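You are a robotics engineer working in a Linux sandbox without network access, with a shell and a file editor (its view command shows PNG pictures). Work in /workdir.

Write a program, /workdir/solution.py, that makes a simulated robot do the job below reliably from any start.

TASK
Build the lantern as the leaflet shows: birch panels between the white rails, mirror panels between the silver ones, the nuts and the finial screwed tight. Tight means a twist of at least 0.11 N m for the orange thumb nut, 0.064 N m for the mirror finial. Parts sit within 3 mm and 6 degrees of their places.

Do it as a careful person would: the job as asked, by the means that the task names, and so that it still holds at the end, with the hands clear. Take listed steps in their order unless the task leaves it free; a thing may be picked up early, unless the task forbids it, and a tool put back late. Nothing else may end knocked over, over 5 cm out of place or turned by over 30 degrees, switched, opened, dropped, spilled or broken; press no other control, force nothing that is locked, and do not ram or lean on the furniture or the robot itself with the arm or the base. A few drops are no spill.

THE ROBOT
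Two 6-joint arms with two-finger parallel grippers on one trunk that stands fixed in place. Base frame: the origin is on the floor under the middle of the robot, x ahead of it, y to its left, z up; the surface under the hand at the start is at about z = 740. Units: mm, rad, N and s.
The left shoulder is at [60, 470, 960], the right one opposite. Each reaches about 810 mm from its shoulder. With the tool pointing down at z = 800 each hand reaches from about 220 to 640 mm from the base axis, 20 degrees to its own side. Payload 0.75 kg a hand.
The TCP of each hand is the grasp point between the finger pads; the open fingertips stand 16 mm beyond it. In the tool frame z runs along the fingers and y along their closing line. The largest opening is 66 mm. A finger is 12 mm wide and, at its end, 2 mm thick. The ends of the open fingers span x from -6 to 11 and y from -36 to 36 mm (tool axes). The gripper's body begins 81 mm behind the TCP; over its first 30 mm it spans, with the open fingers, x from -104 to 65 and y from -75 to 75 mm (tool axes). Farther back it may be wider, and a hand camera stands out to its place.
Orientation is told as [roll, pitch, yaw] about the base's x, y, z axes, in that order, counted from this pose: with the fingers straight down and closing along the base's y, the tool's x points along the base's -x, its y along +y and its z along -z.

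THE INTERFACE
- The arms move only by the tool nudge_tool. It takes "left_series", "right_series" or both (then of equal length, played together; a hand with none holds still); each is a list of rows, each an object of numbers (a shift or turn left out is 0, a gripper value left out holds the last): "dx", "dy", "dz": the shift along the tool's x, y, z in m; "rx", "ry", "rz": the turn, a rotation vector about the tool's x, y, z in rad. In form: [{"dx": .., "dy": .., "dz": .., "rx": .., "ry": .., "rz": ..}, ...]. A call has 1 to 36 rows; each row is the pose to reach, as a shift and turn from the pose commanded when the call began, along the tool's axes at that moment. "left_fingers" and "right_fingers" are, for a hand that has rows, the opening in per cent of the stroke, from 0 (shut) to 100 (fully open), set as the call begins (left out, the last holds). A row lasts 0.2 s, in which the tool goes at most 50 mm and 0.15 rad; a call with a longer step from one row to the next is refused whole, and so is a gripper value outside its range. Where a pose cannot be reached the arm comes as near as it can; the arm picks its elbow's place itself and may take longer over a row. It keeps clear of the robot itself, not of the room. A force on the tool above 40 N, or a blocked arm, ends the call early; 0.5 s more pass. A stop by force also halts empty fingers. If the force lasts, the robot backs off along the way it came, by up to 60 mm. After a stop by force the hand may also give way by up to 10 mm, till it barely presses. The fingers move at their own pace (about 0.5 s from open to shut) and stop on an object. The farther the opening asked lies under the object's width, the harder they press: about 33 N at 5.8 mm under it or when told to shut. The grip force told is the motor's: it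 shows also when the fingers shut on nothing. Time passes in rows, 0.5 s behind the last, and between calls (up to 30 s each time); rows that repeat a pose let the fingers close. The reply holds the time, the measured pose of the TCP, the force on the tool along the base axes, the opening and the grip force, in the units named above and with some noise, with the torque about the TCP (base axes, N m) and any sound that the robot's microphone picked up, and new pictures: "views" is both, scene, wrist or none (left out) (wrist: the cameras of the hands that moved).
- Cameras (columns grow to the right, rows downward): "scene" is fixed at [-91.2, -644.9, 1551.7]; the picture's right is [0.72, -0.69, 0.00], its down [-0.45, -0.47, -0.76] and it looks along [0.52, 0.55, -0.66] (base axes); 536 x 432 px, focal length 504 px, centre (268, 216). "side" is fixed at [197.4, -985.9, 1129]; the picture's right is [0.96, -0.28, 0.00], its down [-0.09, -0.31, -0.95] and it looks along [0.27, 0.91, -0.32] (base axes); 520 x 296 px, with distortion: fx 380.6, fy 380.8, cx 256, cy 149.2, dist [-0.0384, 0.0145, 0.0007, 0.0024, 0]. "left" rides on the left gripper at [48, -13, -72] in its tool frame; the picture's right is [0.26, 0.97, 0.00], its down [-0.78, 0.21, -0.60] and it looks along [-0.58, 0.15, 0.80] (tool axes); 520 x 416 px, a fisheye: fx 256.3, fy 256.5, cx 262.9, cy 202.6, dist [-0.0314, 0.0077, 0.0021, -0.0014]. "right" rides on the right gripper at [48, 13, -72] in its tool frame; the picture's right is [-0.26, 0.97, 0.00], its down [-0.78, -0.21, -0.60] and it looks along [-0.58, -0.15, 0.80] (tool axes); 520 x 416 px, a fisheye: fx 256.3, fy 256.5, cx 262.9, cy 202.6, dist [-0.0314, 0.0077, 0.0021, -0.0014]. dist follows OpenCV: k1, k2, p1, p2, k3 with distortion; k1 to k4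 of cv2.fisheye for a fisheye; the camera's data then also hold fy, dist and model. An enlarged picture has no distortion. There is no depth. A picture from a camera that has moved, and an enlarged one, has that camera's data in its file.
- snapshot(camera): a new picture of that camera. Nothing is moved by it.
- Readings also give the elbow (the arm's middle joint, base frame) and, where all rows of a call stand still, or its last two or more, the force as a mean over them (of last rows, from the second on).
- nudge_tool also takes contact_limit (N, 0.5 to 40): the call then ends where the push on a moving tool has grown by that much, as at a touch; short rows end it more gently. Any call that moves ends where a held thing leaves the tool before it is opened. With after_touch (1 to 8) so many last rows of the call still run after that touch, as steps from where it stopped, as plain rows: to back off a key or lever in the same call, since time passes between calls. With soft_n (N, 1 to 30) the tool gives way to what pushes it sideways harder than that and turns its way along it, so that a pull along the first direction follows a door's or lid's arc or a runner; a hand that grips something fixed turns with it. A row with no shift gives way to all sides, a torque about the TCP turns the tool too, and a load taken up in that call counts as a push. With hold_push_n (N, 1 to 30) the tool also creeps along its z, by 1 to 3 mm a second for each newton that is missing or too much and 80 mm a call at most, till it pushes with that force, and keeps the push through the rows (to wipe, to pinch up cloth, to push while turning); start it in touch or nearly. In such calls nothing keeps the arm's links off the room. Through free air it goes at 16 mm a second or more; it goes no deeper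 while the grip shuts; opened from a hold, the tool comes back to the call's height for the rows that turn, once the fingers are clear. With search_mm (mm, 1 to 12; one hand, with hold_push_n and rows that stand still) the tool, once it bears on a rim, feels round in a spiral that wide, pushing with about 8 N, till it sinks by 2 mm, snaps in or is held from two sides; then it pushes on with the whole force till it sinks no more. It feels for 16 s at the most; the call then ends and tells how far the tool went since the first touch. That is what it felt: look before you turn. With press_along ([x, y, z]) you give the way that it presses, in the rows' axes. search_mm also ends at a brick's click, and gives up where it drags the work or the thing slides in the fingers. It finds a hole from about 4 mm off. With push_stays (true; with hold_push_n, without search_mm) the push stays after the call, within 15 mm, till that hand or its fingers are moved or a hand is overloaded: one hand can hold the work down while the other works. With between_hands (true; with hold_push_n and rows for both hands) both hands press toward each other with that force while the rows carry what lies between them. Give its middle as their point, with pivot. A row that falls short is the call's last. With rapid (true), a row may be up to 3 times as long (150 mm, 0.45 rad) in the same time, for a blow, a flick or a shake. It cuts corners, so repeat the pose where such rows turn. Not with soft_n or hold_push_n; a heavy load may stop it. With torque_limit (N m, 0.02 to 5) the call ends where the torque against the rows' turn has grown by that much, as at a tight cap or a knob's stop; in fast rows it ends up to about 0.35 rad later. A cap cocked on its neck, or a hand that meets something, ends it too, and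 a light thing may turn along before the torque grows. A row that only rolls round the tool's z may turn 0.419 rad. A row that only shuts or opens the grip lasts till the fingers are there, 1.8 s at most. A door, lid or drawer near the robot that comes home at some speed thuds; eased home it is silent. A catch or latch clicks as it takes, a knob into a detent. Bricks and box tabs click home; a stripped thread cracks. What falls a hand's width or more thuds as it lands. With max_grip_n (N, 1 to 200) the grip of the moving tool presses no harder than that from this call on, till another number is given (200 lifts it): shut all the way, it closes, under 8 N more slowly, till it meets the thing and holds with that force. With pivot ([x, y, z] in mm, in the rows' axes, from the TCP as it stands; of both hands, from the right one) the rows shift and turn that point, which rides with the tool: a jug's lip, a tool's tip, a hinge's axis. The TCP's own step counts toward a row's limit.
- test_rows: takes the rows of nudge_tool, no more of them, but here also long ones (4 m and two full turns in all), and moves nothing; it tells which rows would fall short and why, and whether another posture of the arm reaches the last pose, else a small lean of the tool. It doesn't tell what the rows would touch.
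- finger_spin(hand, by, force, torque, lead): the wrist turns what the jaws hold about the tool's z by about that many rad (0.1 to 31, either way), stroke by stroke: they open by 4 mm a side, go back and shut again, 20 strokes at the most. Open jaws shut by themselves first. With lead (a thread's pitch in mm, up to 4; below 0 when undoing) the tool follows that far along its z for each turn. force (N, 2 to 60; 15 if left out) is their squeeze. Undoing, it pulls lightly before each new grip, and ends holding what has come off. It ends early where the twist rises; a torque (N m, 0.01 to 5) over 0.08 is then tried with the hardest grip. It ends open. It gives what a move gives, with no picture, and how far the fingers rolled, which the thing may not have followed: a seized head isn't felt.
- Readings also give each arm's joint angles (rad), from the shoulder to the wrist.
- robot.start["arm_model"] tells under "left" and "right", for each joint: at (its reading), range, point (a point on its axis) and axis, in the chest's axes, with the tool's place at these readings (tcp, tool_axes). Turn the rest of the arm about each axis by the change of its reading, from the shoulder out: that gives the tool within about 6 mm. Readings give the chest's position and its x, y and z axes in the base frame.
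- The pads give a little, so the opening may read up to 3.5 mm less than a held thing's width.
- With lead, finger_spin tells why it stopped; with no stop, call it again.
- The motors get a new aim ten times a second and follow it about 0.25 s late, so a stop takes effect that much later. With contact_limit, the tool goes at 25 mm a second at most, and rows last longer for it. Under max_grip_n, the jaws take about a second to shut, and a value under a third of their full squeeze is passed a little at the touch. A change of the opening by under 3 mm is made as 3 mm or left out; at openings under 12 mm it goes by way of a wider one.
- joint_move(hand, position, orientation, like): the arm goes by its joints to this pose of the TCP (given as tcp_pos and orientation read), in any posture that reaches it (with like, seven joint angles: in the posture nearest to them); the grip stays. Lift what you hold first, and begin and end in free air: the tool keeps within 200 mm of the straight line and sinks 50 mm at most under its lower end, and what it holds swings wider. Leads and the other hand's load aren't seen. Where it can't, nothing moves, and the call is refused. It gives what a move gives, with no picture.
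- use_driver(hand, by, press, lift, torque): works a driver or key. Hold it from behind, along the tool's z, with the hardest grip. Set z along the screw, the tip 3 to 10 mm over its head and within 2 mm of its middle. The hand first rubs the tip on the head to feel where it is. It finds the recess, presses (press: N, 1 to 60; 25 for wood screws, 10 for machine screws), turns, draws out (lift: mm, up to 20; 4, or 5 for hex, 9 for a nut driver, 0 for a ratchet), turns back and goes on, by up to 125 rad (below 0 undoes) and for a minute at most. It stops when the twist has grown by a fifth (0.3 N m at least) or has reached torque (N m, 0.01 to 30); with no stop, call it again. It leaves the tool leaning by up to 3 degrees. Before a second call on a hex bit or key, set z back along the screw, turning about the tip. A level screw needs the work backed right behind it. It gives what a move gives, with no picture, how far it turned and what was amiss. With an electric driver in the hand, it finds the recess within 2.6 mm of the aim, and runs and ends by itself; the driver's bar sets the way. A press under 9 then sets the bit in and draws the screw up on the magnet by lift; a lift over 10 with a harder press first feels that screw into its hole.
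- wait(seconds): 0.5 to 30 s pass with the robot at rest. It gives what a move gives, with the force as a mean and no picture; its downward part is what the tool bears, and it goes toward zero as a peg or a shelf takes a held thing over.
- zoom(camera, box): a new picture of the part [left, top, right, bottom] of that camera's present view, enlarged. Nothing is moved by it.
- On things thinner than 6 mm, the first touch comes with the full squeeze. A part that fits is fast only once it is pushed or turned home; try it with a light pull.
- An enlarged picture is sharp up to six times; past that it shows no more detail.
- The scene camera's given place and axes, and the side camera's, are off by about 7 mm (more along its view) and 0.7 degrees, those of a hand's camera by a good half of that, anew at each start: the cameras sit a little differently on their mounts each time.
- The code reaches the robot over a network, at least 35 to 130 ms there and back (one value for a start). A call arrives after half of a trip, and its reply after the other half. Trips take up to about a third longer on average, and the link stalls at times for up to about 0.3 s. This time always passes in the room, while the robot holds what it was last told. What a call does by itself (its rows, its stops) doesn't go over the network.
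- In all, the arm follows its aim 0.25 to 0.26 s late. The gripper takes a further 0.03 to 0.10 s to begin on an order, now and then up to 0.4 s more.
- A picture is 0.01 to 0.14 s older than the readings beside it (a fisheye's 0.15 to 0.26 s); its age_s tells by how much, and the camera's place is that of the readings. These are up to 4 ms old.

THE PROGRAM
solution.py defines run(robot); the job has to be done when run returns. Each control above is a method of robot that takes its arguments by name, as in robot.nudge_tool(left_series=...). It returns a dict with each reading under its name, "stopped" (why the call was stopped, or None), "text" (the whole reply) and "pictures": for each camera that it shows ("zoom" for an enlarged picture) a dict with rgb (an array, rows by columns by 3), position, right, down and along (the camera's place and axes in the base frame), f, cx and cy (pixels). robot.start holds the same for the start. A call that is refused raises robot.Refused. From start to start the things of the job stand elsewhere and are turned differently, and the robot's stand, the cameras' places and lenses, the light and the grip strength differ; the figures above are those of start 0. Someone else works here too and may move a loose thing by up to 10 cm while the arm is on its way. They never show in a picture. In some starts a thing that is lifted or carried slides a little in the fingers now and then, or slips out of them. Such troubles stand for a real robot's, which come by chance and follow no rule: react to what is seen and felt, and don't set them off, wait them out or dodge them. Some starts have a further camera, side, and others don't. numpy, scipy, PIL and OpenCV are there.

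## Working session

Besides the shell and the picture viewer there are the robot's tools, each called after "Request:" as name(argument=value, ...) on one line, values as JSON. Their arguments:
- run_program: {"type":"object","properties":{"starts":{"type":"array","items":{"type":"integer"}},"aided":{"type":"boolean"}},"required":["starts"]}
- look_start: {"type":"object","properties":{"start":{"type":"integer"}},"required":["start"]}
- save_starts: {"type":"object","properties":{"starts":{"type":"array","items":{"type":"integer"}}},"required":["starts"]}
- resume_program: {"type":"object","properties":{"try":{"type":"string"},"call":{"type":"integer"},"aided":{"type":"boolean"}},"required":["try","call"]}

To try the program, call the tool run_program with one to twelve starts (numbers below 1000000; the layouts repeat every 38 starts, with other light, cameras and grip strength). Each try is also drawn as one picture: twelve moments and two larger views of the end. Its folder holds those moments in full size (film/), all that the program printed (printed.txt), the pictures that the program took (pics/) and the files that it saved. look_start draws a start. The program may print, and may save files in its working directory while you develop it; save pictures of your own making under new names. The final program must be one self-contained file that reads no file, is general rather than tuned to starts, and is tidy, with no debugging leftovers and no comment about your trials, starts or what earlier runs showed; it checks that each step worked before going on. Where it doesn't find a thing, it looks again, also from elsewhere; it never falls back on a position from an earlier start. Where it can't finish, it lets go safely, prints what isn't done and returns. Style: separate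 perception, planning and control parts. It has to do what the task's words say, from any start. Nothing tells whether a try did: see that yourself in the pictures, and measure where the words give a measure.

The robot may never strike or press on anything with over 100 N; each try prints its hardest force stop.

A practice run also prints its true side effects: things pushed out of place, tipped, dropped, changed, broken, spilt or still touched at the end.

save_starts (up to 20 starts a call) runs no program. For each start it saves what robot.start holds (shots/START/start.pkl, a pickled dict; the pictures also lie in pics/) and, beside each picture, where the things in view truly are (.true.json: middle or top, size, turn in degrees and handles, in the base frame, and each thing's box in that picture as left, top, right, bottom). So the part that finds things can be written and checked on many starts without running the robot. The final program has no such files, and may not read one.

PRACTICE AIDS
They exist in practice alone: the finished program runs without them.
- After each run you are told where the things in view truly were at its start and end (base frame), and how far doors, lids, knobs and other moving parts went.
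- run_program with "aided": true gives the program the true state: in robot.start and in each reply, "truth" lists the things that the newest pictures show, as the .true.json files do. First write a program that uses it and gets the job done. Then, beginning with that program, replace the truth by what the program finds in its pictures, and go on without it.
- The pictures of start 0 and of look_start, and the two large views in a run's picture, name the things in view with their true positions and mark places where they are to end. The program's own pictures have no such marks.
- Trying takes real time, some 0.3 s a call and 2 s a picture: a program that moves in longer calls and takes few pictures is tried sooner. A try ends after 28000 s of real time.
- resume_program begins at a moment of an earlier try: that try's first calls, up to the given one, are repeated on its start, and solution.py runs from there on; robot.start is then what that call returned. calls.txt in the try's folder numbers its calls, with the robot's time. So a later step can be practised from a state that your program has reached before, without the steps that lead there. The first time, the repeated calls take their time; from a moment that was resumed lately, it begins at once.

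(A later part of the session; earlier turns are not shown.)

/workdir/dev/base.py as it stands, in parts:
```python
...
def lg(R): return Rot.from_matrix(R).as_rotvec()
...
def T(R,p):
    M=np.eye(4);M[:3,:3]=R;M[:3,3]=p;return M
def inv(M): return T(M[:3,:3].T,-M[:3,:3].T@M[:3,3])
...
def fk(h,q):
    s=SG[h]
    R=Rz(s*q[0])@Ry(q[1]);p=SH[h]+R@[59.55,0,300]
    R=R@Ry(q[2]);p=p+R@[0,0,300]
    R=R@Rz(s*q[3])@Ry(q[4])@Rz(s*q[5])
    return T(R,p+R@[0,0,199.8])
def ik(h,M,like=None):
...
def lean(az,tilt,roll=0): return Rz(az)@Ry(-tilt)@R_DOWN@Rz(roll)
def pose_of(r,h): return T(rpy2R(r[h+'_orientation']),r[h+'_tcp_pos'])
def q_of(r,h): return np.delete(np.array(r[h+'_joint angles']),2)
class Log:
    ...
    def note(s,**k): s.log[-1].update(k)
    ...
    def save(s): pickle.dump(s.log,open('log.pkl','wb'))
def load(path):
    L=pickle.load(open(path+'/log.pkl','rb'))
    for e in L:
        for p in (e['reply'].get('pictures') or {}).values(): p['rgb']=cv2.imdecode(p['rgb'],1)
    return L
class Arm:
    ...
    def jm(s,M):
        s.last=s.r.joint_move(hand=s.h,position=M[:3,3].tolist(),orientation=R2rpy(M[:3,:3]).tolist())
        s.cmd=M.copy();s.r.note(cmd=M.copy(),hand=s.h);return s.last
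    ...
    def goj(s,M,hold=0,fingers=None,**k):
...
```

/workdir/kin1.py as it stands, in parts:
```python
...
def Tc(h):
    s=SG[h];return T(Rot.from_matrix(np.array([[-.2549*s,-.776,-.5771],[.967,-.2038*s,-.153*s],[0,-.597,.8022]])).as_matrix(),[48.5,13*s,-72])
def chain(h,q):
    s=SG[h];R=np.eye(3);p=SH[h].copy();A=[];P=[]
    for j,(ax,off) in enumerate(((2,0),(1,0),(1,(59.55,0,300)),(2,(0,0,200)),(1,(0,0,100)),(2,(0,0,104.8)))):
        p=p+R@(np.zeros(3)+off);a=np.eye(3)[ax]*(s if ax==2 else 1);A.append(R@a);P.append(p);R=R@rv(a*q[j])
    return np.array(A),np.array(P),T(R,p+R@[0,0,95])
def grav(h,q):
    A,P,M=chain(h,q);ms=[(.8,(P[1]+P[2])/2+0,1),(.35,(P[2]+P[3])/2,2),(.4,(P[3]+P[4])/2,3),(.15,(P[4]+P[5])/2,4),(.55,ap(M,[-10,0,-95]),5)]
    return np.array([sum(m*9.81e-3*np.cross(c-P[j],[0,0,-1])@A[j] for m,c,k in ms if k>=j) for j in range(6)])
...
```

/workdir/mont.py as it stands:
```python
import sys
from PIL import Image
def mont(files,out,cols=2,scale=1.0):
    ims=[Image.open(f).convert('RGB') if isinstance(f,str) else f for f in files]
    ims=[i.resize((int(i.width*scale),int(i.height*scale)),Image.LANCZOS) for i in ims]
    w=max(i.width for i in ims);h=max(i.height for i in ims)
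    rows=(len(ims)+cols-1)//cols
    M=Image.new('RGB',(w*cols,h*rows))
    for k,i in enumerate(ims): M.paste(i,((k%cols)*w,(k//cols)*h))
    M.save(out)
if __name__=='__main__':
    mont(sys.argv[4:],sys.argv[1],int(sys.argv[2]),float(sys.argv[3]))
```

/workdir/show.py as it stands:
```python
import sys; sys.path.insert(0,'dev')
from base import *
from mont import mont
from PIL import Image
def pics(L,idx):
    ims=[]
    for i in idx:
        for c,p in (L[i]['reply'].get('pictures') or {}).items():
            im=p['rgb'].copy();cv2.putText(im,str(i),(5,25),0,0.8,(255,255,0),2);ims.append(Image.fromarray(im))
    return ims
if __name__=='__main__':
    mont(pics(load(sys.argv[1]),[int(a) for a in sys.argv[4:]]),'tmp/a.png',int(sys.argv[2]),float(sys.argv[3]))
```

Request:
run_program(starts=[0,5,3,14], aided=true)

```text
start 0: the program ran to its end; ended at 192 s after 114 calls; force stops 0; side effects: none; picture: runs/005_start0/film.png
truly, at the start (base frame, mm): battery candle middle [299.0, -51.0, 787.0], turned 45.0 degrees; silver post middle [315.0, 135.0, 797.0], turned -90.0 degrees; birch panel middle [470.0, 145.0, 797.0], turned -90.0 degrees; silver post middle [315.0, 215.0, 797.0], turned -90.0 degrees; mirror panel middle [555.0, 185.0, 797.0], turned -90.0 degrees; silver post middle [315.0, 295.0, 797.0], turned -90.0 degrees; birch panel middle [470.0, 235.0, 797.0], turned -90.0 degrees; silver post middle [375.0, 175.0, 797.0], turned -90.0 degrees; mirror panel middle [555.0, 275.0, 797.0], turned -90.0 degrees; silver post middle [375.0, 255.0, 797.0], turned -90.0 degrees; birch panel middle [470.0, 325.0, 797.0], turned -90.0 degrees; silver post middle [375.0, 335.0, 797.0], turned -90.0 degrees; mirror panel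 middle [555.0, 365.0, 797.0], turned -90.0 degrees; top frame middle [461.0, -408.0, 754.0], turned 102.0 degrees; lantern roof middle [504.0, -227.0, 774.0], turned -132.0 degrees; orange thumb nut middle [315.0, -255.0, 760.0], turned -90.0 degrees
truly, at the end (base frame, mm): battery candle middle [299.0, -51.0, 787.0], turned 45.0 degrees; silver post middle [315.0, 135.0, 797.0], turned -90.0 degrees; birch panel middle [470.0, 145.0, 797.0], turned -90.0 degrees; silver post middle [315.0, 215.0, 797.0], turned -90.0 degrees; mirror panel middle [555.0, 185.0, 797.0], turned -90.0 degrees; silver post middle [315.0, 295.0, 797.0], turned -90.0 degrees; birch panel middle [470.0, 235.0, 797.0], turned -90.0 degrees; silver post middle [375.0, 175.0, 797.0], turned -90.0 degrees; mirror panel middle [555.0, 275.0, 797.0], turned -90.0 degrees; silver post middle [375.0, 255.0, 797.0], turned -90.0 degrees; birch panel middle [470.0, 325.0, 797.0], turned -90.0 degrees; silver post middle [375.0, 335.0, 797.0], turned -90.0 degrees; mirror panel middle [555.0, 365.0, 797.0], turned -90.0 degrees; top frame middle [461.0, -408.0, 754.0], turned 102.0 degrees; lantern roof middle [504.0, -227.0, 774.0], turned -132.0 degrees; orange thumb nut middle [315.0, -255.0, 760.0], turned -90.0 degrees

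start 5: the program ran to its end; ended at 173 s after 94 calls; force stops 0; side effects: none; picture: runs/005_start5/film.png
truly, at the start (base frame, mm): battery candle middle [411.0, -150.0, 787.0], turned 163.0 degrees; silver post middle [415.0, 185.0, 797.0], turned -90.0 degrees; birch panel middle [570.0, 195.0, 797.0], turned -90.0 degrees; silver post middle [415.0, 265.0, 797.0], turned -90.0 degrees; mirror panel middle [655.0, 235.0, 797.0], turned -90.0 degrees; silver post middle [415.0, 345.0, 797.0], turned -90.0 degrees; birch panel middle [570.0, 285.0, 797.0], turned -90.0 degrees; silver post middle [475.0, 225.0, 797.0], turned -90.0 degrees; mirror panel middle [655.0, 325.0, 797.0], turned -90.0 degrees; silver post middle [475.0, 305.0, 797.0], turned -90.0 degrees; birch panel middle [570.0, 375.0, 797.0], turned -90.0 degrees; silver post middle [475.0, 385.0, 797.0], turned -90.0 degrees; mirror panel middle [655.0, 415.0, 797.0], turned -90.0 degrees; top frame middle [585.0, -382.0, 754.0], turned -60.0 degrees; lantern roof middle [616.0, -198.0, 774.0], turned 4.0 degrees; orange thumb nut middle [415.0, -205.0, 760.0], turned -90.0 degrees
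truly, at the end (base frame, mm): battery candle middle [411.0, -150.0, 787.0], turned 163.0 degrees; silver post middle [415.0, 185.0, 797.0], turned -90.0 degrees; birch panel middle [570.0, 195.0, 797.0], turned -90.0 degrees; silver post middle [415.0, 265.0, 797.0], turned -90.0 degrees; mirror panel middle [655.0, 235.0, 797.0], turned -90.0 degrees; silver post middle [415.0, 345.0, 797.0], turned -90.0 degrees; birch panel middle [570.0, 285.0, 797.0], turned -90.0 degrees; silver post middle [475.0, 225.0, 797.0], turned -90.0 degrees; mirror panel middle [655.0, 325.0, 797.0], turned -90.0 degrees; silver post middle [475.0, 305.0, 797.0], turned -90.0 degrees; birch panel middle [570.0, 375.0, 797.0], turned -90.0 degrees; silver post middle [475.0, 385.0, 797.0], turned -90.0 degrees; mirror panel middle [655.0, 415.0, 797.0], turned -90.0 degrees; top frame middle [585.0, -382.0, 754.0], turned -60.0 degrees; lantern roof middle [616.0, -198.0, 774.0], turned 4.0 degrees; orange thumb nut middle [415.0, -205.0, 760.0], turned -90.0 degrees

start 3: the program ran to its end; ended at 169 s after 94 calls; force stops 0; side effects: none; picture: runs/005_start3/film.png
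truly, at the start (base frame, mm): battery candle middle [290.0, 61.0, 787.0], turned 87.0 degrees; silver post middle [315.0, 285.0, 797.0], turned -90.0 degrees; birch panel middle [470.0, 295.0, 797.0], turned -90.0 degrees; silver post middle [315.0, 365.0, 797.0], turned -90.0 degrees; mirror panel middle [555.0, 335.0, 797.0], turned -90.0 degrees; silver post middle [315.0, 445.0, 797.0], turned -90.0 degrees; birch panel middle [470.0, 385.0, 797.0], turned -90.0 degrees; silver post middle [375.0, 325.0, 797.0], turned -90.0 degrees; mirror panel middle [555.0, 425.0, 797.0], turned -90.0 degrees; silver post middle [375.0, 405.0, 797.0], turned -90.0 degrees; birch panel middle [470.0, 475.0, 797.0], turned -90.0 degrees; silver post middle [375.0, 485.0, 797.0], turned -90.0 degrees; mirror panel middle [555.0, 515.0, 797.0], turned -90.0 degrees; top frame middle [447.0, -302.0, 754.0], turned 131.0 degrees; lantern roof middle [453.0, -14.0, 774.0], turned -7.0 degrees; orange thumb nut middle [315.0, -105.0, 760.0], turned -90.0 degrees
truly, at the end (base frame, mm): battery candle middle [290.0, 61.0, 787.0], turned 87.0 degrees; silver post middle [315.0, 285.0, 797.0], turned -90.0 degrees; birch panel middle [470.0, 295.0, 797.0], turned -90.0 degrees; silver post middle [315.0, 365.0, 797.0], turned -90.0 degrees; mirror panel middle [555.0, 335.0, 797.0], turned -90.0 degrees; silver post middle [315.0, 445.0, 797.0], turned -90.0 degrees; birch panel middle [470.0, 385.0, 797.0], turned -90.0 degrees; silver post middle [375.0, 325.0, 797.0], turned -90.0 degrees; mirror panel middle [555.0, 425.0, 797.0], turned -90.0 degrees; silver post middle [375.0, 405.0, 797.0], turned -90.0 degrees; birch panel middle [470.0, 475.0, 797.0], turned -90.0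 degrees; silver post middle [375.0, 485.0, 797.0], turned -90.0 degrees; mirror panel middle [555.0, 515.0, 797.0], turned -90.0 degrees; top frame middle [447.0, -302.0, 754.0], turned 131.0 degrees; lantern roof middle [453.0, -14.0, 774.0], turned -7.0 degrees; orange thumb nut middle [315.0, -105.0, 760.0], turned -90.0 degrees

start 14: the program ran to its end; ended at 178 s after 94 calls; force stops 0; side effects: none; picture: runs/005_start14/film.png
truly, at the start (base frame, mm): battery candle middle [430.0, -266.0, 787.0], turned 43.0 degrees; silver post middle [365.0, 85.0, 797.0], turned -90.0 degrees; birch panel middle [520.0, 95.0, 797.0], turned -90.0 degrees; silver post middle [365.0, 165.0, 797.0], turned -90.0 degrees; mirror panel middle [605.0, 135.0, 797.0], turned -90.0 degrees; silver post middle [365.0, 245.0, 797.0], turned -90.0 degrees; birch panel middle [520.0, 185.0, 797.0], turned -90.0 degrees; silver post middle [425.0, 125.0, 797.0], turned -90.0 degrees; mirror panel middle [605.0, 225.0, 797.0], turned -90.0 degrees; silver post middle [425.0, 205.0, 797.0], turned -90.0 degrees; birch panel middle [520.0, 275.0, 797.0], turned -90.0 degrees; silver post middle [425.0, 285.0, 797.0], turned -90.0 degrees; mirror panel middle [605.0, 315.0, 797.0], turned -90.0 degrees; top frame middle [512.0, -446.0, 754.0], turned -90.0 degrees; lantern roof middle [583.0, -235.0, 774.0], turned -20.0 degrees; orange thumb nut middle [365.0, -305.0, 760.0], turned -90.0 degrees
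truly, at the end (base frame, mm): battery candle middle [430.0, -266.0, 787.0], turned 43.0 degrees; silver post middle [365.0, 85.0, 797.0], turned -90.0 degrees; birch panel middle [520.0, 95.0, 797.0], turned -90.0 degrees; silver post middle [365.0, 165.0, 797.0], turned -90.0 degrees; mirror panel middle [605.0, 135.0, 797.0], turned -90.0 degrees; silver post middle [365.0, 245.0, 797.0], turned -90.0 degrees; birch panel middle [520.0, 185.0, 797.0], turned -90.0 degrees; silver post middle [425.0, 125.0, 797.0], turned -90.0 degrees; mirror panel middle [605.0, 225.0, 797.0], turned -90.0 degrees; silver post middle [425.0, 205.0, 797.0], turned -90.0 degrees; birch panel middle [520.0, 275.0, 797.0], turned -90.0 degrees; silver post middle [425.0, 285.0, 797.0], turned -90.0 degrees; mirror panel middle [605.0, 315.0, 797.0], turned -90.0 degrees; top frame middle [512.0, -446.0, 754.0], turned -90.0 degrees; lantern roof middle [583.0, -235.0, 774.0], turned -20.0 degrees; orange thumb nut middle [365.0, -305.0, 760.0], turned -90.0 degrees
```

```bash
cd /workdir; cat > sysid.py <<'E'
exec(open('kin1.py').read().split("if __name__")[0])
W=np.array([3.5,14,10,5,5,7])*1e-3
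for run in ('runs/005_start0','runs/005_start5','runs/005_start3','runs/005_start14'):
    L=pickle.load(open(run+'/log.pkl','rb'));print(run,'wall',L[-1]['wall'])
    idx=[i for i,e in enumerate(L) if e.get('tag') in('pulse','creep')]
    q0=ik('left',L[idx[0]-1]['cmd']);print('q0',q0,'g',grav('left',q0))
    if run[-2:]=='t0':
      for i in idx[:26]:
        e=L[i];r=e['reply'];q=ik('left',pose_of(r,'left'));np.set_printoptions(precision=1,linewidth=200)
        print('%5.1f'%r['t'],len(e.get('qs',[])),(e['qs'][0]-q0)*1000 if 'qs' in e else 'wait'.center(36),'->',(q-q0)*1000,(q_of(r,'left')-q)*1000)
    np.set_printoptions(precision=2)
    # simulate first-order play model with creep
    def sim(x,j):
        g,w,tau,cr=x;q=ik('left',pose_of(L[idx[0]-1]['reply'],'left'))[j]*1000-q0[j]*1000;t=L[idx[0]-1]['reply']['t'];c=0;out=[]
        for i in idx:
            e=L[i];tt=e['reply']['t'];rows=[(a[j]-q0[j])*1000 for a in e.get('qs',[])]
            n=int((tt-t)/.02);ts=np.arange(n)*.02-(tt-t-.5-.2*len(rows))-.15
            cs=np.interp(ts,np.arange(len(rows)+1)*.2,[c]+rows)
            for cc in cs:
                d=cc+g-q;q+=(np.sign(d)*max(abs(d)-w,0)/max(tau,.02)+np.clip(d,-w,w)*cr)*.02
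            c=cs[-1];t=tt;out.append(q-(ik('left',pose_of(e['reply'],'left'))[j]-q0[j])*1000);q-=out[-1]*.5
        return np.array(out)
    Q={i:None for i in idx}
    for j in range(6):
        s=least_squares(sim,[[0,15,10,0,0,0][j],W[j]*800,.1,.05],args=(j,),diff_step=1e-2,x_scale=[1,1,.05,.02],max_nfev=15);print(j,'g w tau creep',s.x,'rms %.2f'%s.fun.std())
E
python3 sysid.py
```

```text
runs/005_start0 wall 295.44058084487915
q0 [ 0.91  0.53  1.13 -0.    0.87  0.  ] g [0.   7.45 3.78 0.   0.41 0.  ]
 82.2 1 [  1.8  26.4  20.5  -7.7  -8.7 -10. ] -> [-0.8 32.1 18.5 -2.5  0.2 -9.6] [-0.7 -0.8  1.8 -0.5 -0.5 -0.4]
 84.3 0                 wait                 -> [-0.2 31.5 23.2 -5.6 -3.9 -7.2] [ 0.7 -0.2 -0.9  2.6  1.6 -2.8]
 86.3 0                 wait                 -> [ -0.4  31.7  24.8  -4.   -4.8 -10.1] [ 0.9  1.6 -1.6  1.   2.5  0.1]
 87.5 3 [  6.9   7.8 -17.4   4.    9.8  -9.9] -> [ 3.4 32.4  4.1  2.4  5.4 -7.6] [ 0.2  0.9  0.2  0.6  1.3 -2.4]
 88.9 4 [ -2.5 -23.  -16.   -7.7  -5.8 -15.4] -> [-0.7 17.2  8.1  3.1 -4.4 -5.5] [ 1.2  0.2  0.1 -0.1  0.1  0.5]
 90.7 6 [ 5.8 16.3 -7.3  8.6  7.   7.2] -> [ 2.5 23.2  6.7  3.5  6.9  4.5] [-1.  -0.9  1.5  1.5 -0.2 -2.5]
 91.6 2 [ -3.9 -20.6  10.5   7.6  -5.4   8.2] -> [ 0.1 22.9  7.3  1.2 -2.3  3.9] [ 0.4 -0.5  1.  -1.2 -0.  -0.9]
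 92.6 2 [ -2.2  26.8 -18.4  -4.5  10.    4.2] -> [ 0.8 34.2 -3.7 -3.  11.4  5.4] [-0.2  0.1 -1.   1.   2.3 -3.4]
 94.6 0                 wait                 -> [ 0.6 35.  -5.7 -2.8 12.6  5.2] [-0.1 -0.6 -0.1  0.8  1.1 -3.2]
 96.7 0                 wait                 -> [ 0.5 36.  -7.8 -2.8 13.7  5.1] [ 0.   0.3  0.1  0.8  0.  -3.1]
 98.2 4 [  6.5 -12.5   5.9  -5.9   4.2  -4.6] -> [ 5.7 28.6  6.7 -4.1  0.6  4.4] [-0.1  0.8 -2.5  1.1  2.1 -1.4]
100.0 6 [ 2.9 29.4 11.2 -3.4  7.8 14.5] -> [ 2.7 37.9 12.9 -0.8  2.1  1.5] [ 0.8  0.4 -1.6  0.8  0.6 -1.5]
100.9 2 [ -4.3 -21.8 -21.9  10.6  -6.4 -12.5] -> [ 1.6 26.6 -3.8  4.   5.1 -4.1] [-0.1  0.7 -0.9 -1.  -0.4 -0.9]
102.1 3 [ -4.2 -24.5 -17.1  10.4  -3.5  12.2] -> [-2.1 13.7 -2.8  7.   3.   0.8] [ 0.6  1.7 -2.  -2.   1.7 -0.8]
103.2 3 [  6.9  30.4  21.3   3.8  10.8 -14.1] -> [  6.1  35.2  25.4   3.7   9.3 -12.2] [ 1.4  1.2 -2.1 -0.7  2.4  0.2]
105.3 0                 wait                 -> [  6.7  35.4  26.8   2.1   8.7 -10.6] [ 0.9  1.  -3.5  0.9  3.  -1.4]
107.3 0                 wait                 -> [  6.6  36.7  26.2   2.1  10.  -10.8] [ 1.   1.7 -0.9  0.9  1.7 -1.2]
109.3 6 [ -6.5  29.   -9.5  -7.1  -6.3 -14.6] -> [-4.1 37.6  5.1  0.5  8.2 -0.8] [ 0.7  0.8 -0.9 -0.5  1.5 -1.2]
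110.2 2 [  1.9 -24.1   5.3   8.9  -6.9  14.6] -> [-0.3 21.7  5.9 -5.6  2.4  7.1] [ 0.8  0.7 -1.6  0.6  2.3 -2.1]
111.4 3 [ -3.8 -17.2 -21.4   7.3   4.7  -6.4] -> [-0.3 20.8  2.5  4.2  2.6 -7.5] [ 0.8  1.6 -1.2 -1.2  2.1  0.5]
112.7 4 [ -3.5  20.9 -14.4  -9.4  -7.3  -6.9] -> [-0.9 29.9 -3.8 -4.3  3.7  3.3] [ 1.4 -0.6 -0.9 -2.7  0.9 -0.3]
114.2 5 [ -7.5 -15.8 -14.4   7.5   9.7   5.2] -> [-5.  22.  -5.8  3.7 15.6  3.9] [-0.5 -1.7  1.   1.3 -2.  -3.9]
116.3 0                 wait                 -> [-5.5 20.3 -4.8  4.1 14.4  3.2] [ 0.   0.1  0.1  0.9 -0.7 -3.2]
118.3 0                 wait                 -> [-6.  19.3 -5.9  4.4 14.4  2.6] [ 0.5  0.   1.1  0.6 -0.7 -2.6]
119.3 2 [  6.6 -16.9 -19.1   2.6   5.6  -4.4] -> [ 0.6 17.9 -1.2  3.3  6.2 -2.8] [ 0.9  1.5 -1.6 -0.3  1.5 -0.2]
120.4 3 [-7.4 10.  19.7 -3.   5.7  8.6] -> [-1.5 19.3 16.5 -3.5  6.   6.4] [ 0.1 -0.  -0.3 -1.5  0.7  2.6]
0 g w tau creep [0.64 2.6  0.12 0.02] rms 1.12
1 g w tau creep [22.48 16.07  0.14  0.03] rms 1.52
2 g w tau creep [7.94 7.36 0.09 0.2 ] rms 2.65
3 g w tau creep [-0.54  2.89  0.23 -0.02] rms 3.01
4 g w tau creep [2.7  2.13 0.2  0.01] rms 2.76
5 g w tau creep [-0.63  3.6  -0.2  -0.  ] rms 4.06
runs/005_start5 wall 255.22177648544312
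q0 [ 0.74  0.63  0.95 -0.    0.95  0.  ] g [ 0.    7.89  3.8   0.    0.41 -0.  ]
0 g w tau creep [-0.2   2.76  0.25  0.1 ] rms 1.01
1 g w tau creep [23.45 16.38  0.08  0.03] rms 2.13
2 g w tau creep [ 8.46  6.02 -0.66  0.09] rms 4.04
3 g w tau creep [-0.49  2.29  0.29  0.01] rms 2.44
4 g w tau creep [ 1.8   2.21 -0.   -0.  ] rms 3.47
5 g w tau creep [-0.09  3.92 -0.    0.  ] rms 3.23
runs/005_start3 wall 250.56542468070984
q0 [0.72 0.15 1.71 0.   0.68 0.  ] g [ 0.    5.54  3.66 -0.    0.41 -0.  ]
0 g w tau creep [0.88 2.96 0.11 0.04] rms 1.24
1 g w tau creep [16.54 12.58  0.11  0.03] rms 1.52
2 g w tau creep [9.13 7.29 0.14 0.08] rms 2.51
3 g w tau creep [-1.36  3.75  0.21  0.  ] rms 3.19
4 g w tau creep [ 1.15  3.74  0.13 -0.  ] rms 2.39
5 g w tau creep [ 1.37  1.82  0.09 -0.04] rms 3.92
runs/005_start14 wall 261.73387241363525
q0 [0.89 0.63 0.95 0.   0.95 0.  ] g [ 0.    7.89  3.8  -0.    0.41 -0.  ]
0 g w tau creep [-0.28  2.76  0.08  0.07] rms 0.85
1 g w tau creep [22.11 15.64  0.1   0.02] rms 2.08
2 g w tau creep [10.27  4.4   0.36  0.1 ] rms 3.84
3 g w tau creep [ 0.49  1.29  0.25 -0.08] rms 2.11
4 g w tau creep [ 2.33  2.27  0.09 -0.1 ] rms 2.89
5 g w tau creep [-0.44  2.14  0.12 -0.  ] rms 2.62
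```

```bash
cd /workdir; python3 show.py runs/005_start0 3 1.2 99 102 105 108 111 114
```

```text
(no output)
```

View /workdir/tmp/a.png

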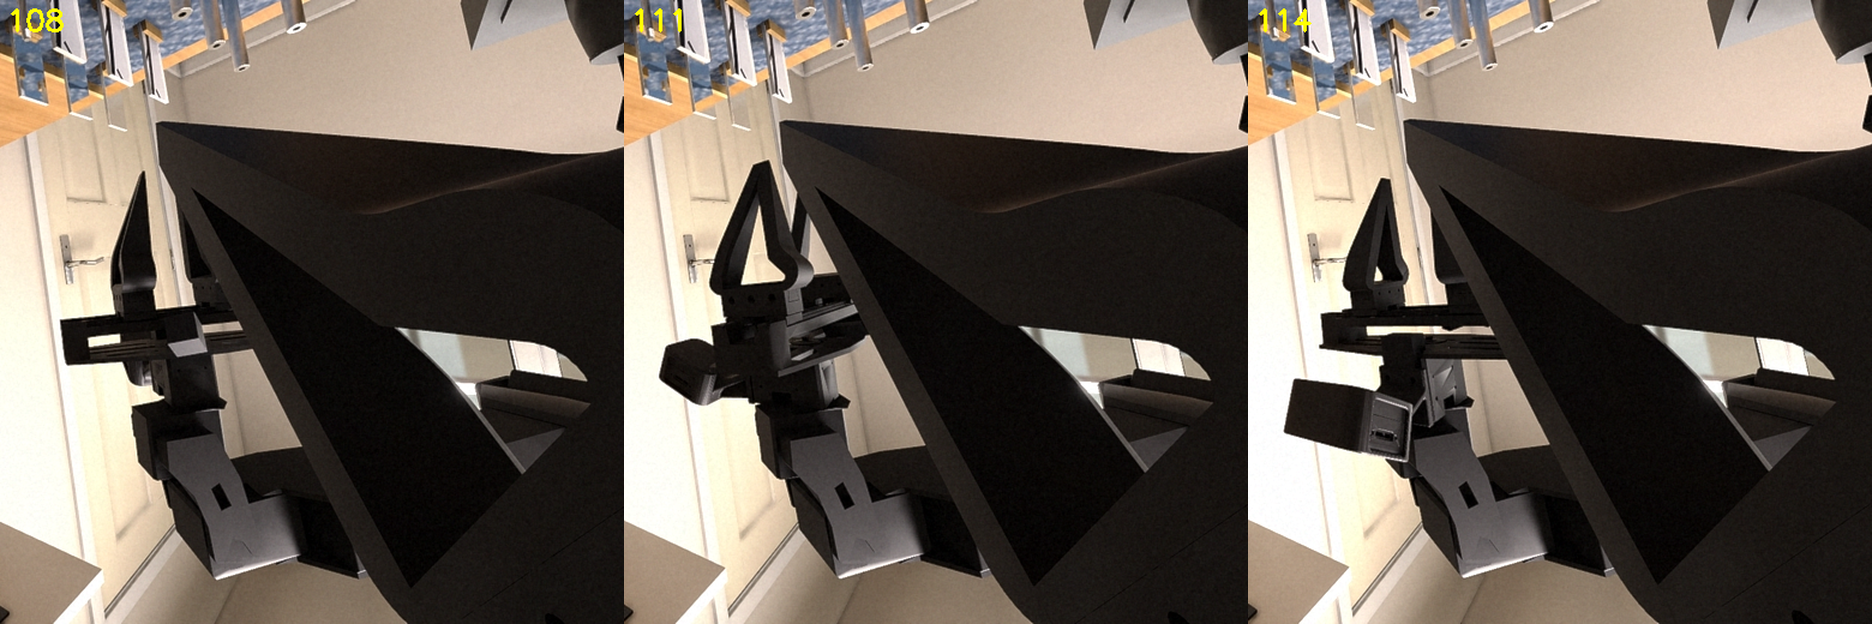

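```bash
cd /workdir; cat > rd.py <<'E'
exec(open('kin1.py').read().split("if __name__")[0])
L=pickle.load(open('runs/004_start0/log.pkl','rb'))
for h in ('right',):
  a=[];b=[];c=[];el=[]
  for e in L[2:]:
    r=e['reply']
    if e.get('hand')!=h or h+'_tcp_pos' not in r: continue
    M=pose_of(r,h);q=q_of(r,h);F=fk(h,q);a.append(np.r_[M[:3,3]-F[:3,3],lg(M[:3,:3]@F[:3,:3].T)*1e3]);el.append(r[h+'_elbow']-chain(h,q)[1][2])
    p=(r.get('pictures') or {}).get(h)
    if p:
        C=T(Rot.from_matrix(np.array([p['right'],p['down'],p['along']]).T).as_matrix(),p['position'])@inv(Tc(h))
        b.append(np.r_[C[:3,3]-M[:3,3],lg(C[:3,:3]@M[:3,:3].T)*1e3]);c.append(np.r_[C[:3,3]-F[:3,3],lg(C[:3,:3]@F[:3,:3].T)*1e3])
  for n,x in (('pose-fk',a),('cam-pose',b),('cam-fk',c),('elbow',el)): print(n,np.mean(x,0),np.std(x,0))
L=pickle.load(open('runs/005_start0/log.pkl','rb'))
for e in L:
    if e.get('tag')=='creep' and e['reply']['t']<108: r=e['reply'];print(r['t'],r['left_tcp_pos'],r['left_orientation'],r['left_joint angles'],r['left_elbow'],r['left_force'])
print([(i,e['name']) for i,e in enumerate(L) if e.get('tag') in('grip','finger')])
L=pickle.load(open('runs/004_start0/log.pkl','rb'))
for i in (3,4,5,6,171,172,173,174):
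    p=list(L[i]['reply']['pictures'].values())[0];print(i,p['position'],p['along'].tolist(),p['right'].tolist(),L[i]['reply'].get('left_tcp_pos'),L[i]['reply'].get('left_orientation'))
E
python3 rd.py
```

```text
pose-fk [ 0.07 -0.1   0.06  0.39 -0.42 -0.91] [0.26 0.26 0.34 0.95 1.01 0.98]
cam-pose [-0.21 -0.18  0.21  0.78  0.7   0.16] [0.25 0.2  0.16 0.82 0.77 0.84]
cam-fk [-0.13 -0.28  0.26  0.91  0.16 -0.92] [0.37 0.36 0.37 1.02 0.94 0.75]
elbow [-0.06 -0.04  0.11] [0.36 0.33 0.34]
84.3 [437.8, -11.9, 971.6] [0.011, -0.56, -0.92] [0.908, 0.557, 0.0, 1.154, -0.003, 0.871, -0.01] [189.0, 304.9, 1183.2] [1.1, -1.4, 2.7]
86.3 [437.6, -11.8, 970.9] [0.011, -0.559, -0.922] [0.908, 0.559, 0.0, 1.155, -0.003, 0.871, -0.01] [189.0, 304.9, 1183.2] [0.5, 0.3, 2.5]
94.6 [439.1, -15.0, 979.4] [0.0, -0.569, -0.904] [0.908, 0.56, 0.0, 1.126, -0.002, 0.887, 0.002] [189.0, 304.9, 1182.1] [-5.7, 7.4, -2.9]
96.7 [439.3, -15.2, 979.5] [0.0, -0.569, -0.904] [0.908, 0.562, 0.0, 1.124, -0.002, 0.887, 0.002] [189.0, 304.1, 1182.1] [-5.1, 6.0, 0.2]
105.3 [431.8, -12.9, 966.5] [0.004, -0.54, -0.925] [0.915, 0.562, 0.0, 1.155, 0.003, 0.885, -0.012] [188.0, 303.0, 1182.0] [-1.5, 1.2, 0.9]
107.3 [431.8, -12.8, 965.8] [0.004, -0.538, -0.925] [0.915, 0.564, 0.0, 1.157, 0.003, 0.885, -0.012] [189.1, 303.0, 1181.9] [-2.3, 1.5, 0.7]
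[(14, 'zoom'), (16, 'zoom'), (18, 'zoom'), (32, 'zoom'), (34, 'zoom'), (36, 'zoom'), (97, 'snapshot'), (98, 'zoom'), (100, 'snapshot'), (101, 'zoom'), (103, 'snapshot'), (104, 'zoom'), (107, 'snapshot'), (108, 'zoom'), (110, 'snapshot'), (111, 'zoom'), (113, 'snapshot'), (114, 'zoom')]
3 [359.2 -72.3 989.2] [0.4626, 0.3472, -0.8158] [-0.6054, 0.7959, -0.0046] [329.6, 329.8, 993.3] [0.0, 0.026, -0.524]
4 [359.2 -72.3 989.2] [0.4626, 0.3472, -0.8158] [-0.6054, 0.7959, -0.0046] None None
5 [380.4  18.4 993. ] [0.3512, -0.4878, -0.7992] [0.7942, 0.6073, -0.0218] [329.3, 330.0, 993.2] [0.0, 0.026, -0.524]
6 [380.4  18.5 993. ] [0.3512, -0.4878, -0.7992] [0.7942, 0.6073, -0.0218] None None
171 [457.4 269.  955.3] [0.6915, 0.1601, -0.7044] [-0.2575, 0.9657, -0.0331] [516.8, 282.3, 891.5] [0.005, -0.152, 0.004]
172 [457.7 268.9 955.4] [0.6917, 0.1606, -0.7041] [-0.2583, 0.9655, -0.0335] [517.1, 282.2, 891.7] [0.005, -0.153, 0.003]
173 [457.6 269.2 955.4] [0.6921, 0.1592, -0.704] [-0.2559, 0.9662, -0.0331] [517.3, 282.0, 891.5] [0.005, -0.153, 0.002]
174 [457.7 269.1 955.4] [0.6922, 0.1595, -0.7039] [-0.2565, 0.966, -0.0333] [517.4, 281.9, 891.5] [0.005, -0.153, 0.002]
```

```bash
cd /workdir; cat > sysid.py <<'E'
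exec(open('kin1.py').read().split("if __name__")[0])
def fuse(r,h):
    q=q_of(r,h);A,P,F=chain(h,q);M=pose_of(r,h)
    J=np.r_[np.cross(A,F[:3,3]-P).T/.17,A.T/.0008];e=np.r_[(M[:3,3]-F[:3,3])/.17,lg(M[:3,:3]@F[:3,:3].T)/.0008]
    return q+np.linalg.solve(J.T@J+np.eye(6)/.0006**2,J.T@e)
W=np.array([3.5,14,10,5,5,7])*1e-3
import matplotlib
E
python3 -c "import matplotlib" 2>&1 | tail -1; sed -i '$d' sysid.py; cat >> sysid.py <<'E'
for run in ('runs/005_start0','runs/005_start5','runs/005_start3','runs/005_start14'):
    L=pickle.load(open(run+'/log.pkl','rb'))
    idx=[i for i,e in enumerate(L) if e.get('tag') in('pulse','creep')]
    q0=ik('left',L[idx[0]-1]['cmd']);print(run,'g',grav('left',q0))
    Q={i:(fuse(L[i]['reply'],'left')-q0)*1000 for i in [idx[0]-1]+idx}
    def sim(x,j):
        g,w,tau,cr=x;q=Q[idx[0]-1][j];t=L[idx[0]-1]['reply']['t'];c=0;out=[]
        for i in idx:
            e=L[i];tt=e['reply']['t'];rows=[(a[j]-q0[j])*1000 for a in e.get('qs',[])]
            n=int((tt-t)/.02);ts=np.arange(n)*.02-(tt-t-.5-.2*len(rows))-.15
            cs=np.interp(ts,np.arange(len(rows)+1)*.2,[c]+rows)
            for cc in cs:
                d=cc+g-q;q+=((d>0)*2-1)*max(abs(d)-w,0)/max(tau,.02)*.02+max(-w,min(d,w))*cr*.02
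            c=cs[-1];t=tt;out.append(q-Q[i][j]);q-=out[-1]*.7
        return np.array(out)
    for j in range(6):
        s=least_squares(sim,[[0.1,20,10,0.1,1,0.1][j],W[j]*700,.1,.05],args=(j,),diff_step=1e-2,x_scale=[1,1,.05,.02],bounds=([-50,0,.02,0],[50,50,1,1]),max_nfev=25);print(j,'g w tau creep',s.x,'rms %.2f'%s.fun.std())
    if run[-2:]=='t5':
      for j in (0,2,4):
        print('joint',j,' '.join('%d:%.0f>%.1f'%(len(L[i]['qs']),(L[i]['qs'][0]-q0)[j]*1e3,Q[i][j]) if 'qs' in L[i] else 'w>%.1f'%Q[i][j] for i in idx))
E
python3 sysid.py
```

```text
ModuleNotFoundError: No module named 'matplotlib'
runs/005_start0 g [0.   7.45 3.78 0.   0.41 0.  ]
0 g w tau creep [0.65 2.59 0.12 0.  ] rms 1.13
1 g w tau creep [22.96 16.19  0.14  0.03] rms 1.28
2 g w tau creep [7.17 7.42 0.09 0.13] rms 2.44
3 g w tau creep [-0.67  3.32  0.15  0.  ] rms 3.11
4 g w tau creep [3.67 1.99 0.09 0.  ] rms 2.27
5 g w tau creep [-0.75  3.68  0.02  0.  ] rms 4.03
runs/005_start5 g [ 0.    7.89  3.8   0.    0.41 -0.  ]
0 g w tau creep [-0.3   2.9   0.23  0.04] rms 1.05
1 g w tau creep [23.74 16.58  0.06  0.03] rms 1.93
2 g w tau creep [7.81 5.84 0.02 0.09] rms 3.88
3 g w tau creep [-0.17  2.83  0.23  0.  ] rms 2.48
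4 g w tau creep [2.45 2.2  0.02 0.  ] rms 3.41
5 g w tau creep [-0.89  4.43  0.02  0.01] rms 3.19
joint 0 1:2>-2.4 w>-2.4 w>-2.3 3:7>3.1 4:-2>-0.5 6:6>0.6 2:-4>-1.0 2:-2>-1.0 w>-0.9 w>-1.0 4:6>2.5 6:3>2.1 2:-4>-2.5 3:-4>-1.8 3:7>6.4 w>6.5 w>6.7 6:-7>-3.2 2:2>-3.0 3:-4>-3.0 4:-3>-3.2 5:-7>-6.1 w>-6.2 w>-6.4 2:7>-2.6 3:-7>-4.0 4:-4>-4.4 6:7>4.3 1:6>4.2 w>4.2 w>4.7 3:5>4.8 4:3>4.4 6:-3>0.5 2:6>2.2 2:6>4.5 w>4.4 w>4.5 4:-7>-2.9 6:6>4.4 2:4>0.6 3:4>0.2 3:-6>-2.6 w>-2.7 w>-2.9 6:7>3.2 2:2>2.4 3:-7>-2.6 4:4>0.5 5:3>1.0 w>1.1 w>0.9 2:-6>-0.3 3:6>1.1 4:-2>0.6 6:-3>-1.1
joint 2 1:21>23.7 w>23.4 w>23.7 3:-17>-6.0 4:-16>6.1 6:-7>3.0 2:10>10.1 2:-18>-5.1 w>-6.5 w>-7.5 4:6>11.7 6:11>18.4 2:-22>8.1 3:-17>0.7 3:21>28.9 w>28.9 w>31.0 6:-10>0.8 2:5>9.5 3:-21>0.7 4:-14>2.6 5:-14>0.1 w>-0.9 w>-2.0 2:-19>-0.7 3:20>14.5 4:-20>4.4 6:16>13.0 1:8>17.3 w>16.6 w>16.9 3:22>13.3 4:8>4.7 6:6>6.4 2:-7>4.9 2:17>27.7 w>27.4 w>27.5 4:-22>-0.6 6:6>8.2 2:-6>0.8 3:14>16.5 3:-22>-4.3 w>-5.9 w>-6.3 6:-20>4.6 2:12>17.1 3:-6>14.6 4:-12>2.8 5:-15>-5.7 w>-6.4 w>-7.8 2:-11>-10.0 3:9>6.5 4:15>6.9 6:-17>-4.4
joint 4 1:-9>-7.9 w>-8.1 w>-7.7 3:10>13.5 4:-6>-2.0 6:7>8.2 2:-5>1.5 2:10>11.7 w>12.0 w>12.2 4:4>5.0 6:8>2.8 2:-6>-0.5 3:-3>3.2 3:11>6.4 w>6.7 w>6.6 6:-6>6.4 2:-7>3.1 3:5>3.7 4:-7>-2.0 5:10>12.5 w>13.2 w>13.6 2:6>7.8 3:6>8.0 4:7>1.0 6:-10>1.1 1:10>8.3 w>10.0 w>10.3 3:3>3.2 4:8>10.2 6:3>1.1 2:3>5.2 2:-7>-10.7 w>-9.4 w>-9.4 4:-11>1.0 6:-6>-0.5 2:-9>3.1 3:6>2.8 3:-6>-5.5 w>-5.6 w>-5.8 6:5>1.3 2:-7>-1.5 3:-7>-2.2 4:6>1.6 5:-10>-0.6 w>-0.6 w>-2.2 2:4>12.0 3:3>-1.0 4:11>6.4 6:5>7.9
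runs/005_start3 g [ 0.    5.54  3.66 -0.    0.41 -0.  ]
0 g w tau creep [0.75 2.89 0.11 0.03] rms 0.99
1 g w tau creep [16.83 12.51  0.11  0.02] rms 1.49
2 g w tau creep [8.65 7.58 0.14 0.05] rms 2.33
3 g w tau creep [-0.78  2.85  0.25  0.  ] rms 2.53
4 g w tau creep [1.87 3.92 0.1  0.  ] rms 2.26
5 g w tau creep [0.29 2.65 0.07 0.  ] rms 3.03
runs/005_start14 g [ 0.    7.89  3.8  -0.    0.41 -0.  ]
0 g w tau creep [-0.28  2.72  0.08  0.06] rms 0.77
1 g w tau creep [22.49 15.76  0.11  0.02] rms 1.68
2 g w tau creep [9.26 4.95 0.31 0.05] rms 3.13
3 g w tau creep [0.52 1.44 0.23 0.  ] rms 1.71
4 g w tau creep [3.19 2.35 0.11 0.  ] rms 2.61
5 g w tau creep [-1.03  2.44  0.1   0.  ] rms 2.30
```

```bash
cd /workdir
cat > dev/e4.py <<'E'
def run(robot):
    r=Log(robot)
    try: main(r)
    finally: r.save()
def main(r):
    L,R=Arm(r,'left'),Arm(r,'right')
    d=np.radians
    L.jm(T(lean(d(-30),0),[330,330,1030]))
    R.jm(T(lean(d(20),d(0)),[380,-330,1000]))
    S=r.start['pictures']['side'];X=np.array([380,-300,880.])
    az=np.arctan2(*(X-S['position'])[1::-1])
    for ro,f in ((90,100),(0,100),(0,0),(-90,10),(45,30)):
        R.goj(T(lean(az+d(ro)-np.pi/2*0,0) if abs(az+d(ro)-.5)<2.6 else lean(az+d(ro)-2*np.pi,0),X),hold=3,fingers=f)
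        for z,w in ((110,85),(35,40)):
            c=np.array([S['right'],S['down'],S['along']])@(X+[0,0,z]-S['position']);u=c[:2]/c[2]*S['f']+[S['cx'],S['cy']]
            r.zoom(camera='side',box=[float(u[0]-w),float(max(0,u[1]-w*.9)),float(u[0]+w),float(u[1]+w*.9)]);r.note(tool=pose_of(R.last,'right'))
E
cat dev/base.py dev/e4.py > solution.py;  python3 show.py runs/005_start0 3 1.2 14 16 18 32 34 36
```

```text
(no output)
```

View /workdir/tmp/a.png

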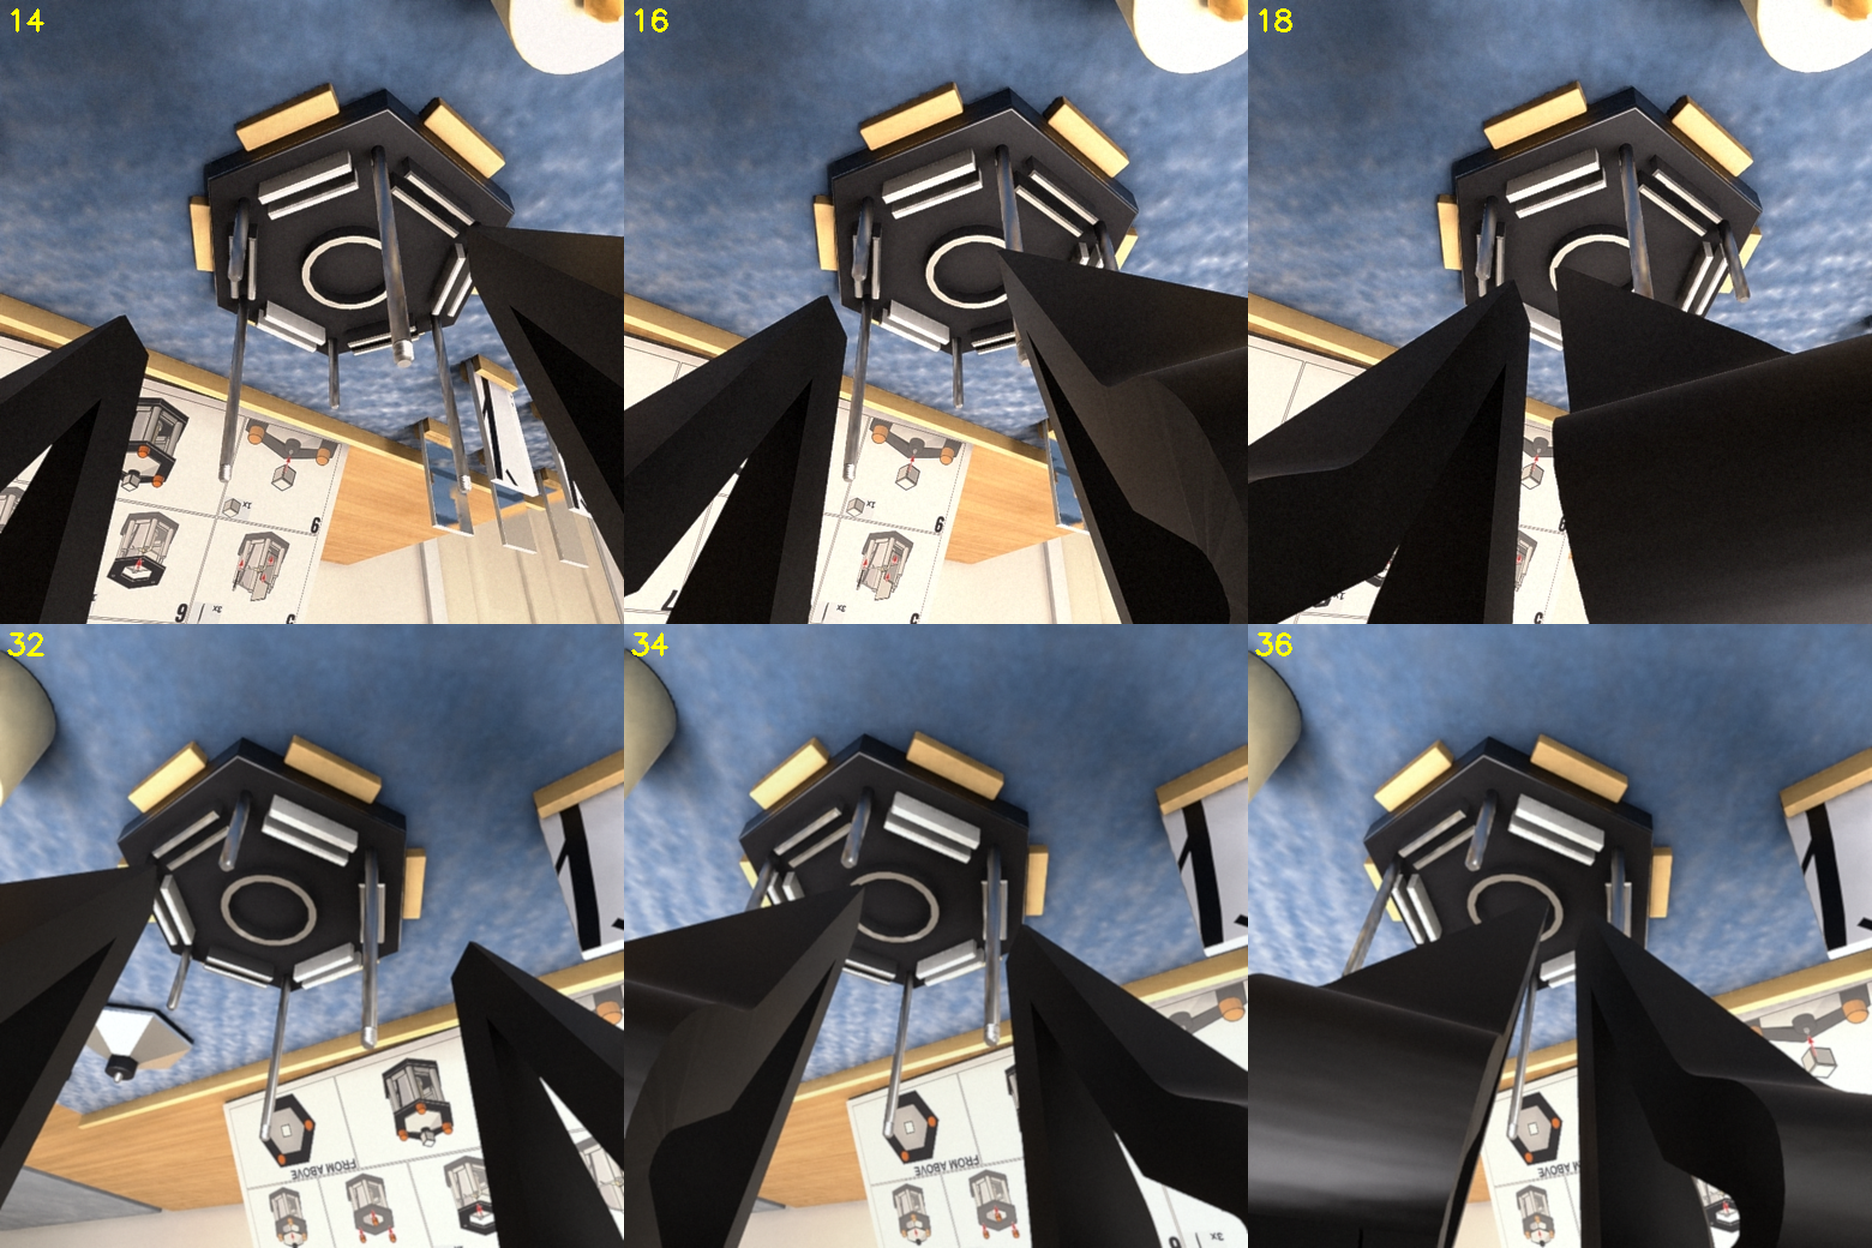

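Request:
run_program(starts=[0])

```text
start 0: the program ran to its end; ended at 24 s after 19 calls; force stops 0; side effects: none; picture: runs/006_start0/film.png
truly, at the start (base frame, mm): battery candle middle [299.0, -51.0, 787.0], turned 45.0 degrees; silver post middle [315.0, 135.0, 797.0], turned -90.0 degrees; birch panel middle [470.0, 145.0, 797.0], turned -90.0 degrees; silver post middle [315.0, 215.0, 797.0], turned -90.0 degrees; mirror panel middle [555.0, 185.0, 797.0], turned -90.0 degrees; silver post middle [315.0, 295.0, 797.0], turned -90.0 degrees; birch panel middle [470.0, 235.0, 797.0], turned -90.0 degrees; silver post middle [375.0, 175.0, 797.0], turned -90.0 degrees; mirror panel middle [555.0, 275.0, 797.0], turned -90.0 degrees; silver post middle [375.0, 255.0, 797.0], turned -90.0 degrees; birch panel middle [470.0, 325.0, 797.0], turned -90.0 degrees; silver post middle [375.0, 335.0, 797.0], turned -90.0 degrees; mirror panel middle [555.0, 365.0, 797.0], turned -90.0 degrees; top frame middle [461.0, -408.0, 754.0], turned 102.0 degrees; lantern roof middle [504.0, -227.0, 774.0], turned -132.0 degrees; orange thumb nut middle [315.0, -255.0, 760.0], turned -90.0 degrees
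truly, at the end (base frame, mm): battery candle middle [299.0, -51.0, 787.0], turned 45.0 degrees; silver post middle [315.0, 135.0, 797.0], turned -90.0 degrees; birch panel middle [470.0, 145.0, 797.0], turned -90.0 degrees; silver post middle [315.0, 215.0, 797.0], turned -90.0 degrees; mirror panel middle [555.0, 185.0, 797.0], turned -90.0 degrees; silver post middle [315.0, 295.0, 797.0], turned -90.0 degrees; birch panel middle [470.0, 235.0, 797.0], turned -90.0 degrees; silver post middle [375.0, 175.0, 797.0], turned -90.0 degrees; mirror panel middle [555.0, 275.0, 797.0], turned -90.0 degrees; silver post middle [375.0, 255.0, 797.0], turned -90.0 degrees; birch panel middle [470.0, 325.0, 797.0], turned -90.0 degrees; silver post middle [375.0, 335.0, 797.0], turned -90.0 degrees; mirror panel middle [555.0, 365.0, 797.0], turned -90.0 degrees; top frame middle [461.0, -408.0, 754.0], turned 102.0 degrees; lantern roof middle [504.0, -227.0, 774.0], turned -132.0 degrees; orange thumb nut middle [315.0, -255.0, 760.0], turned -90.0 degrees
```

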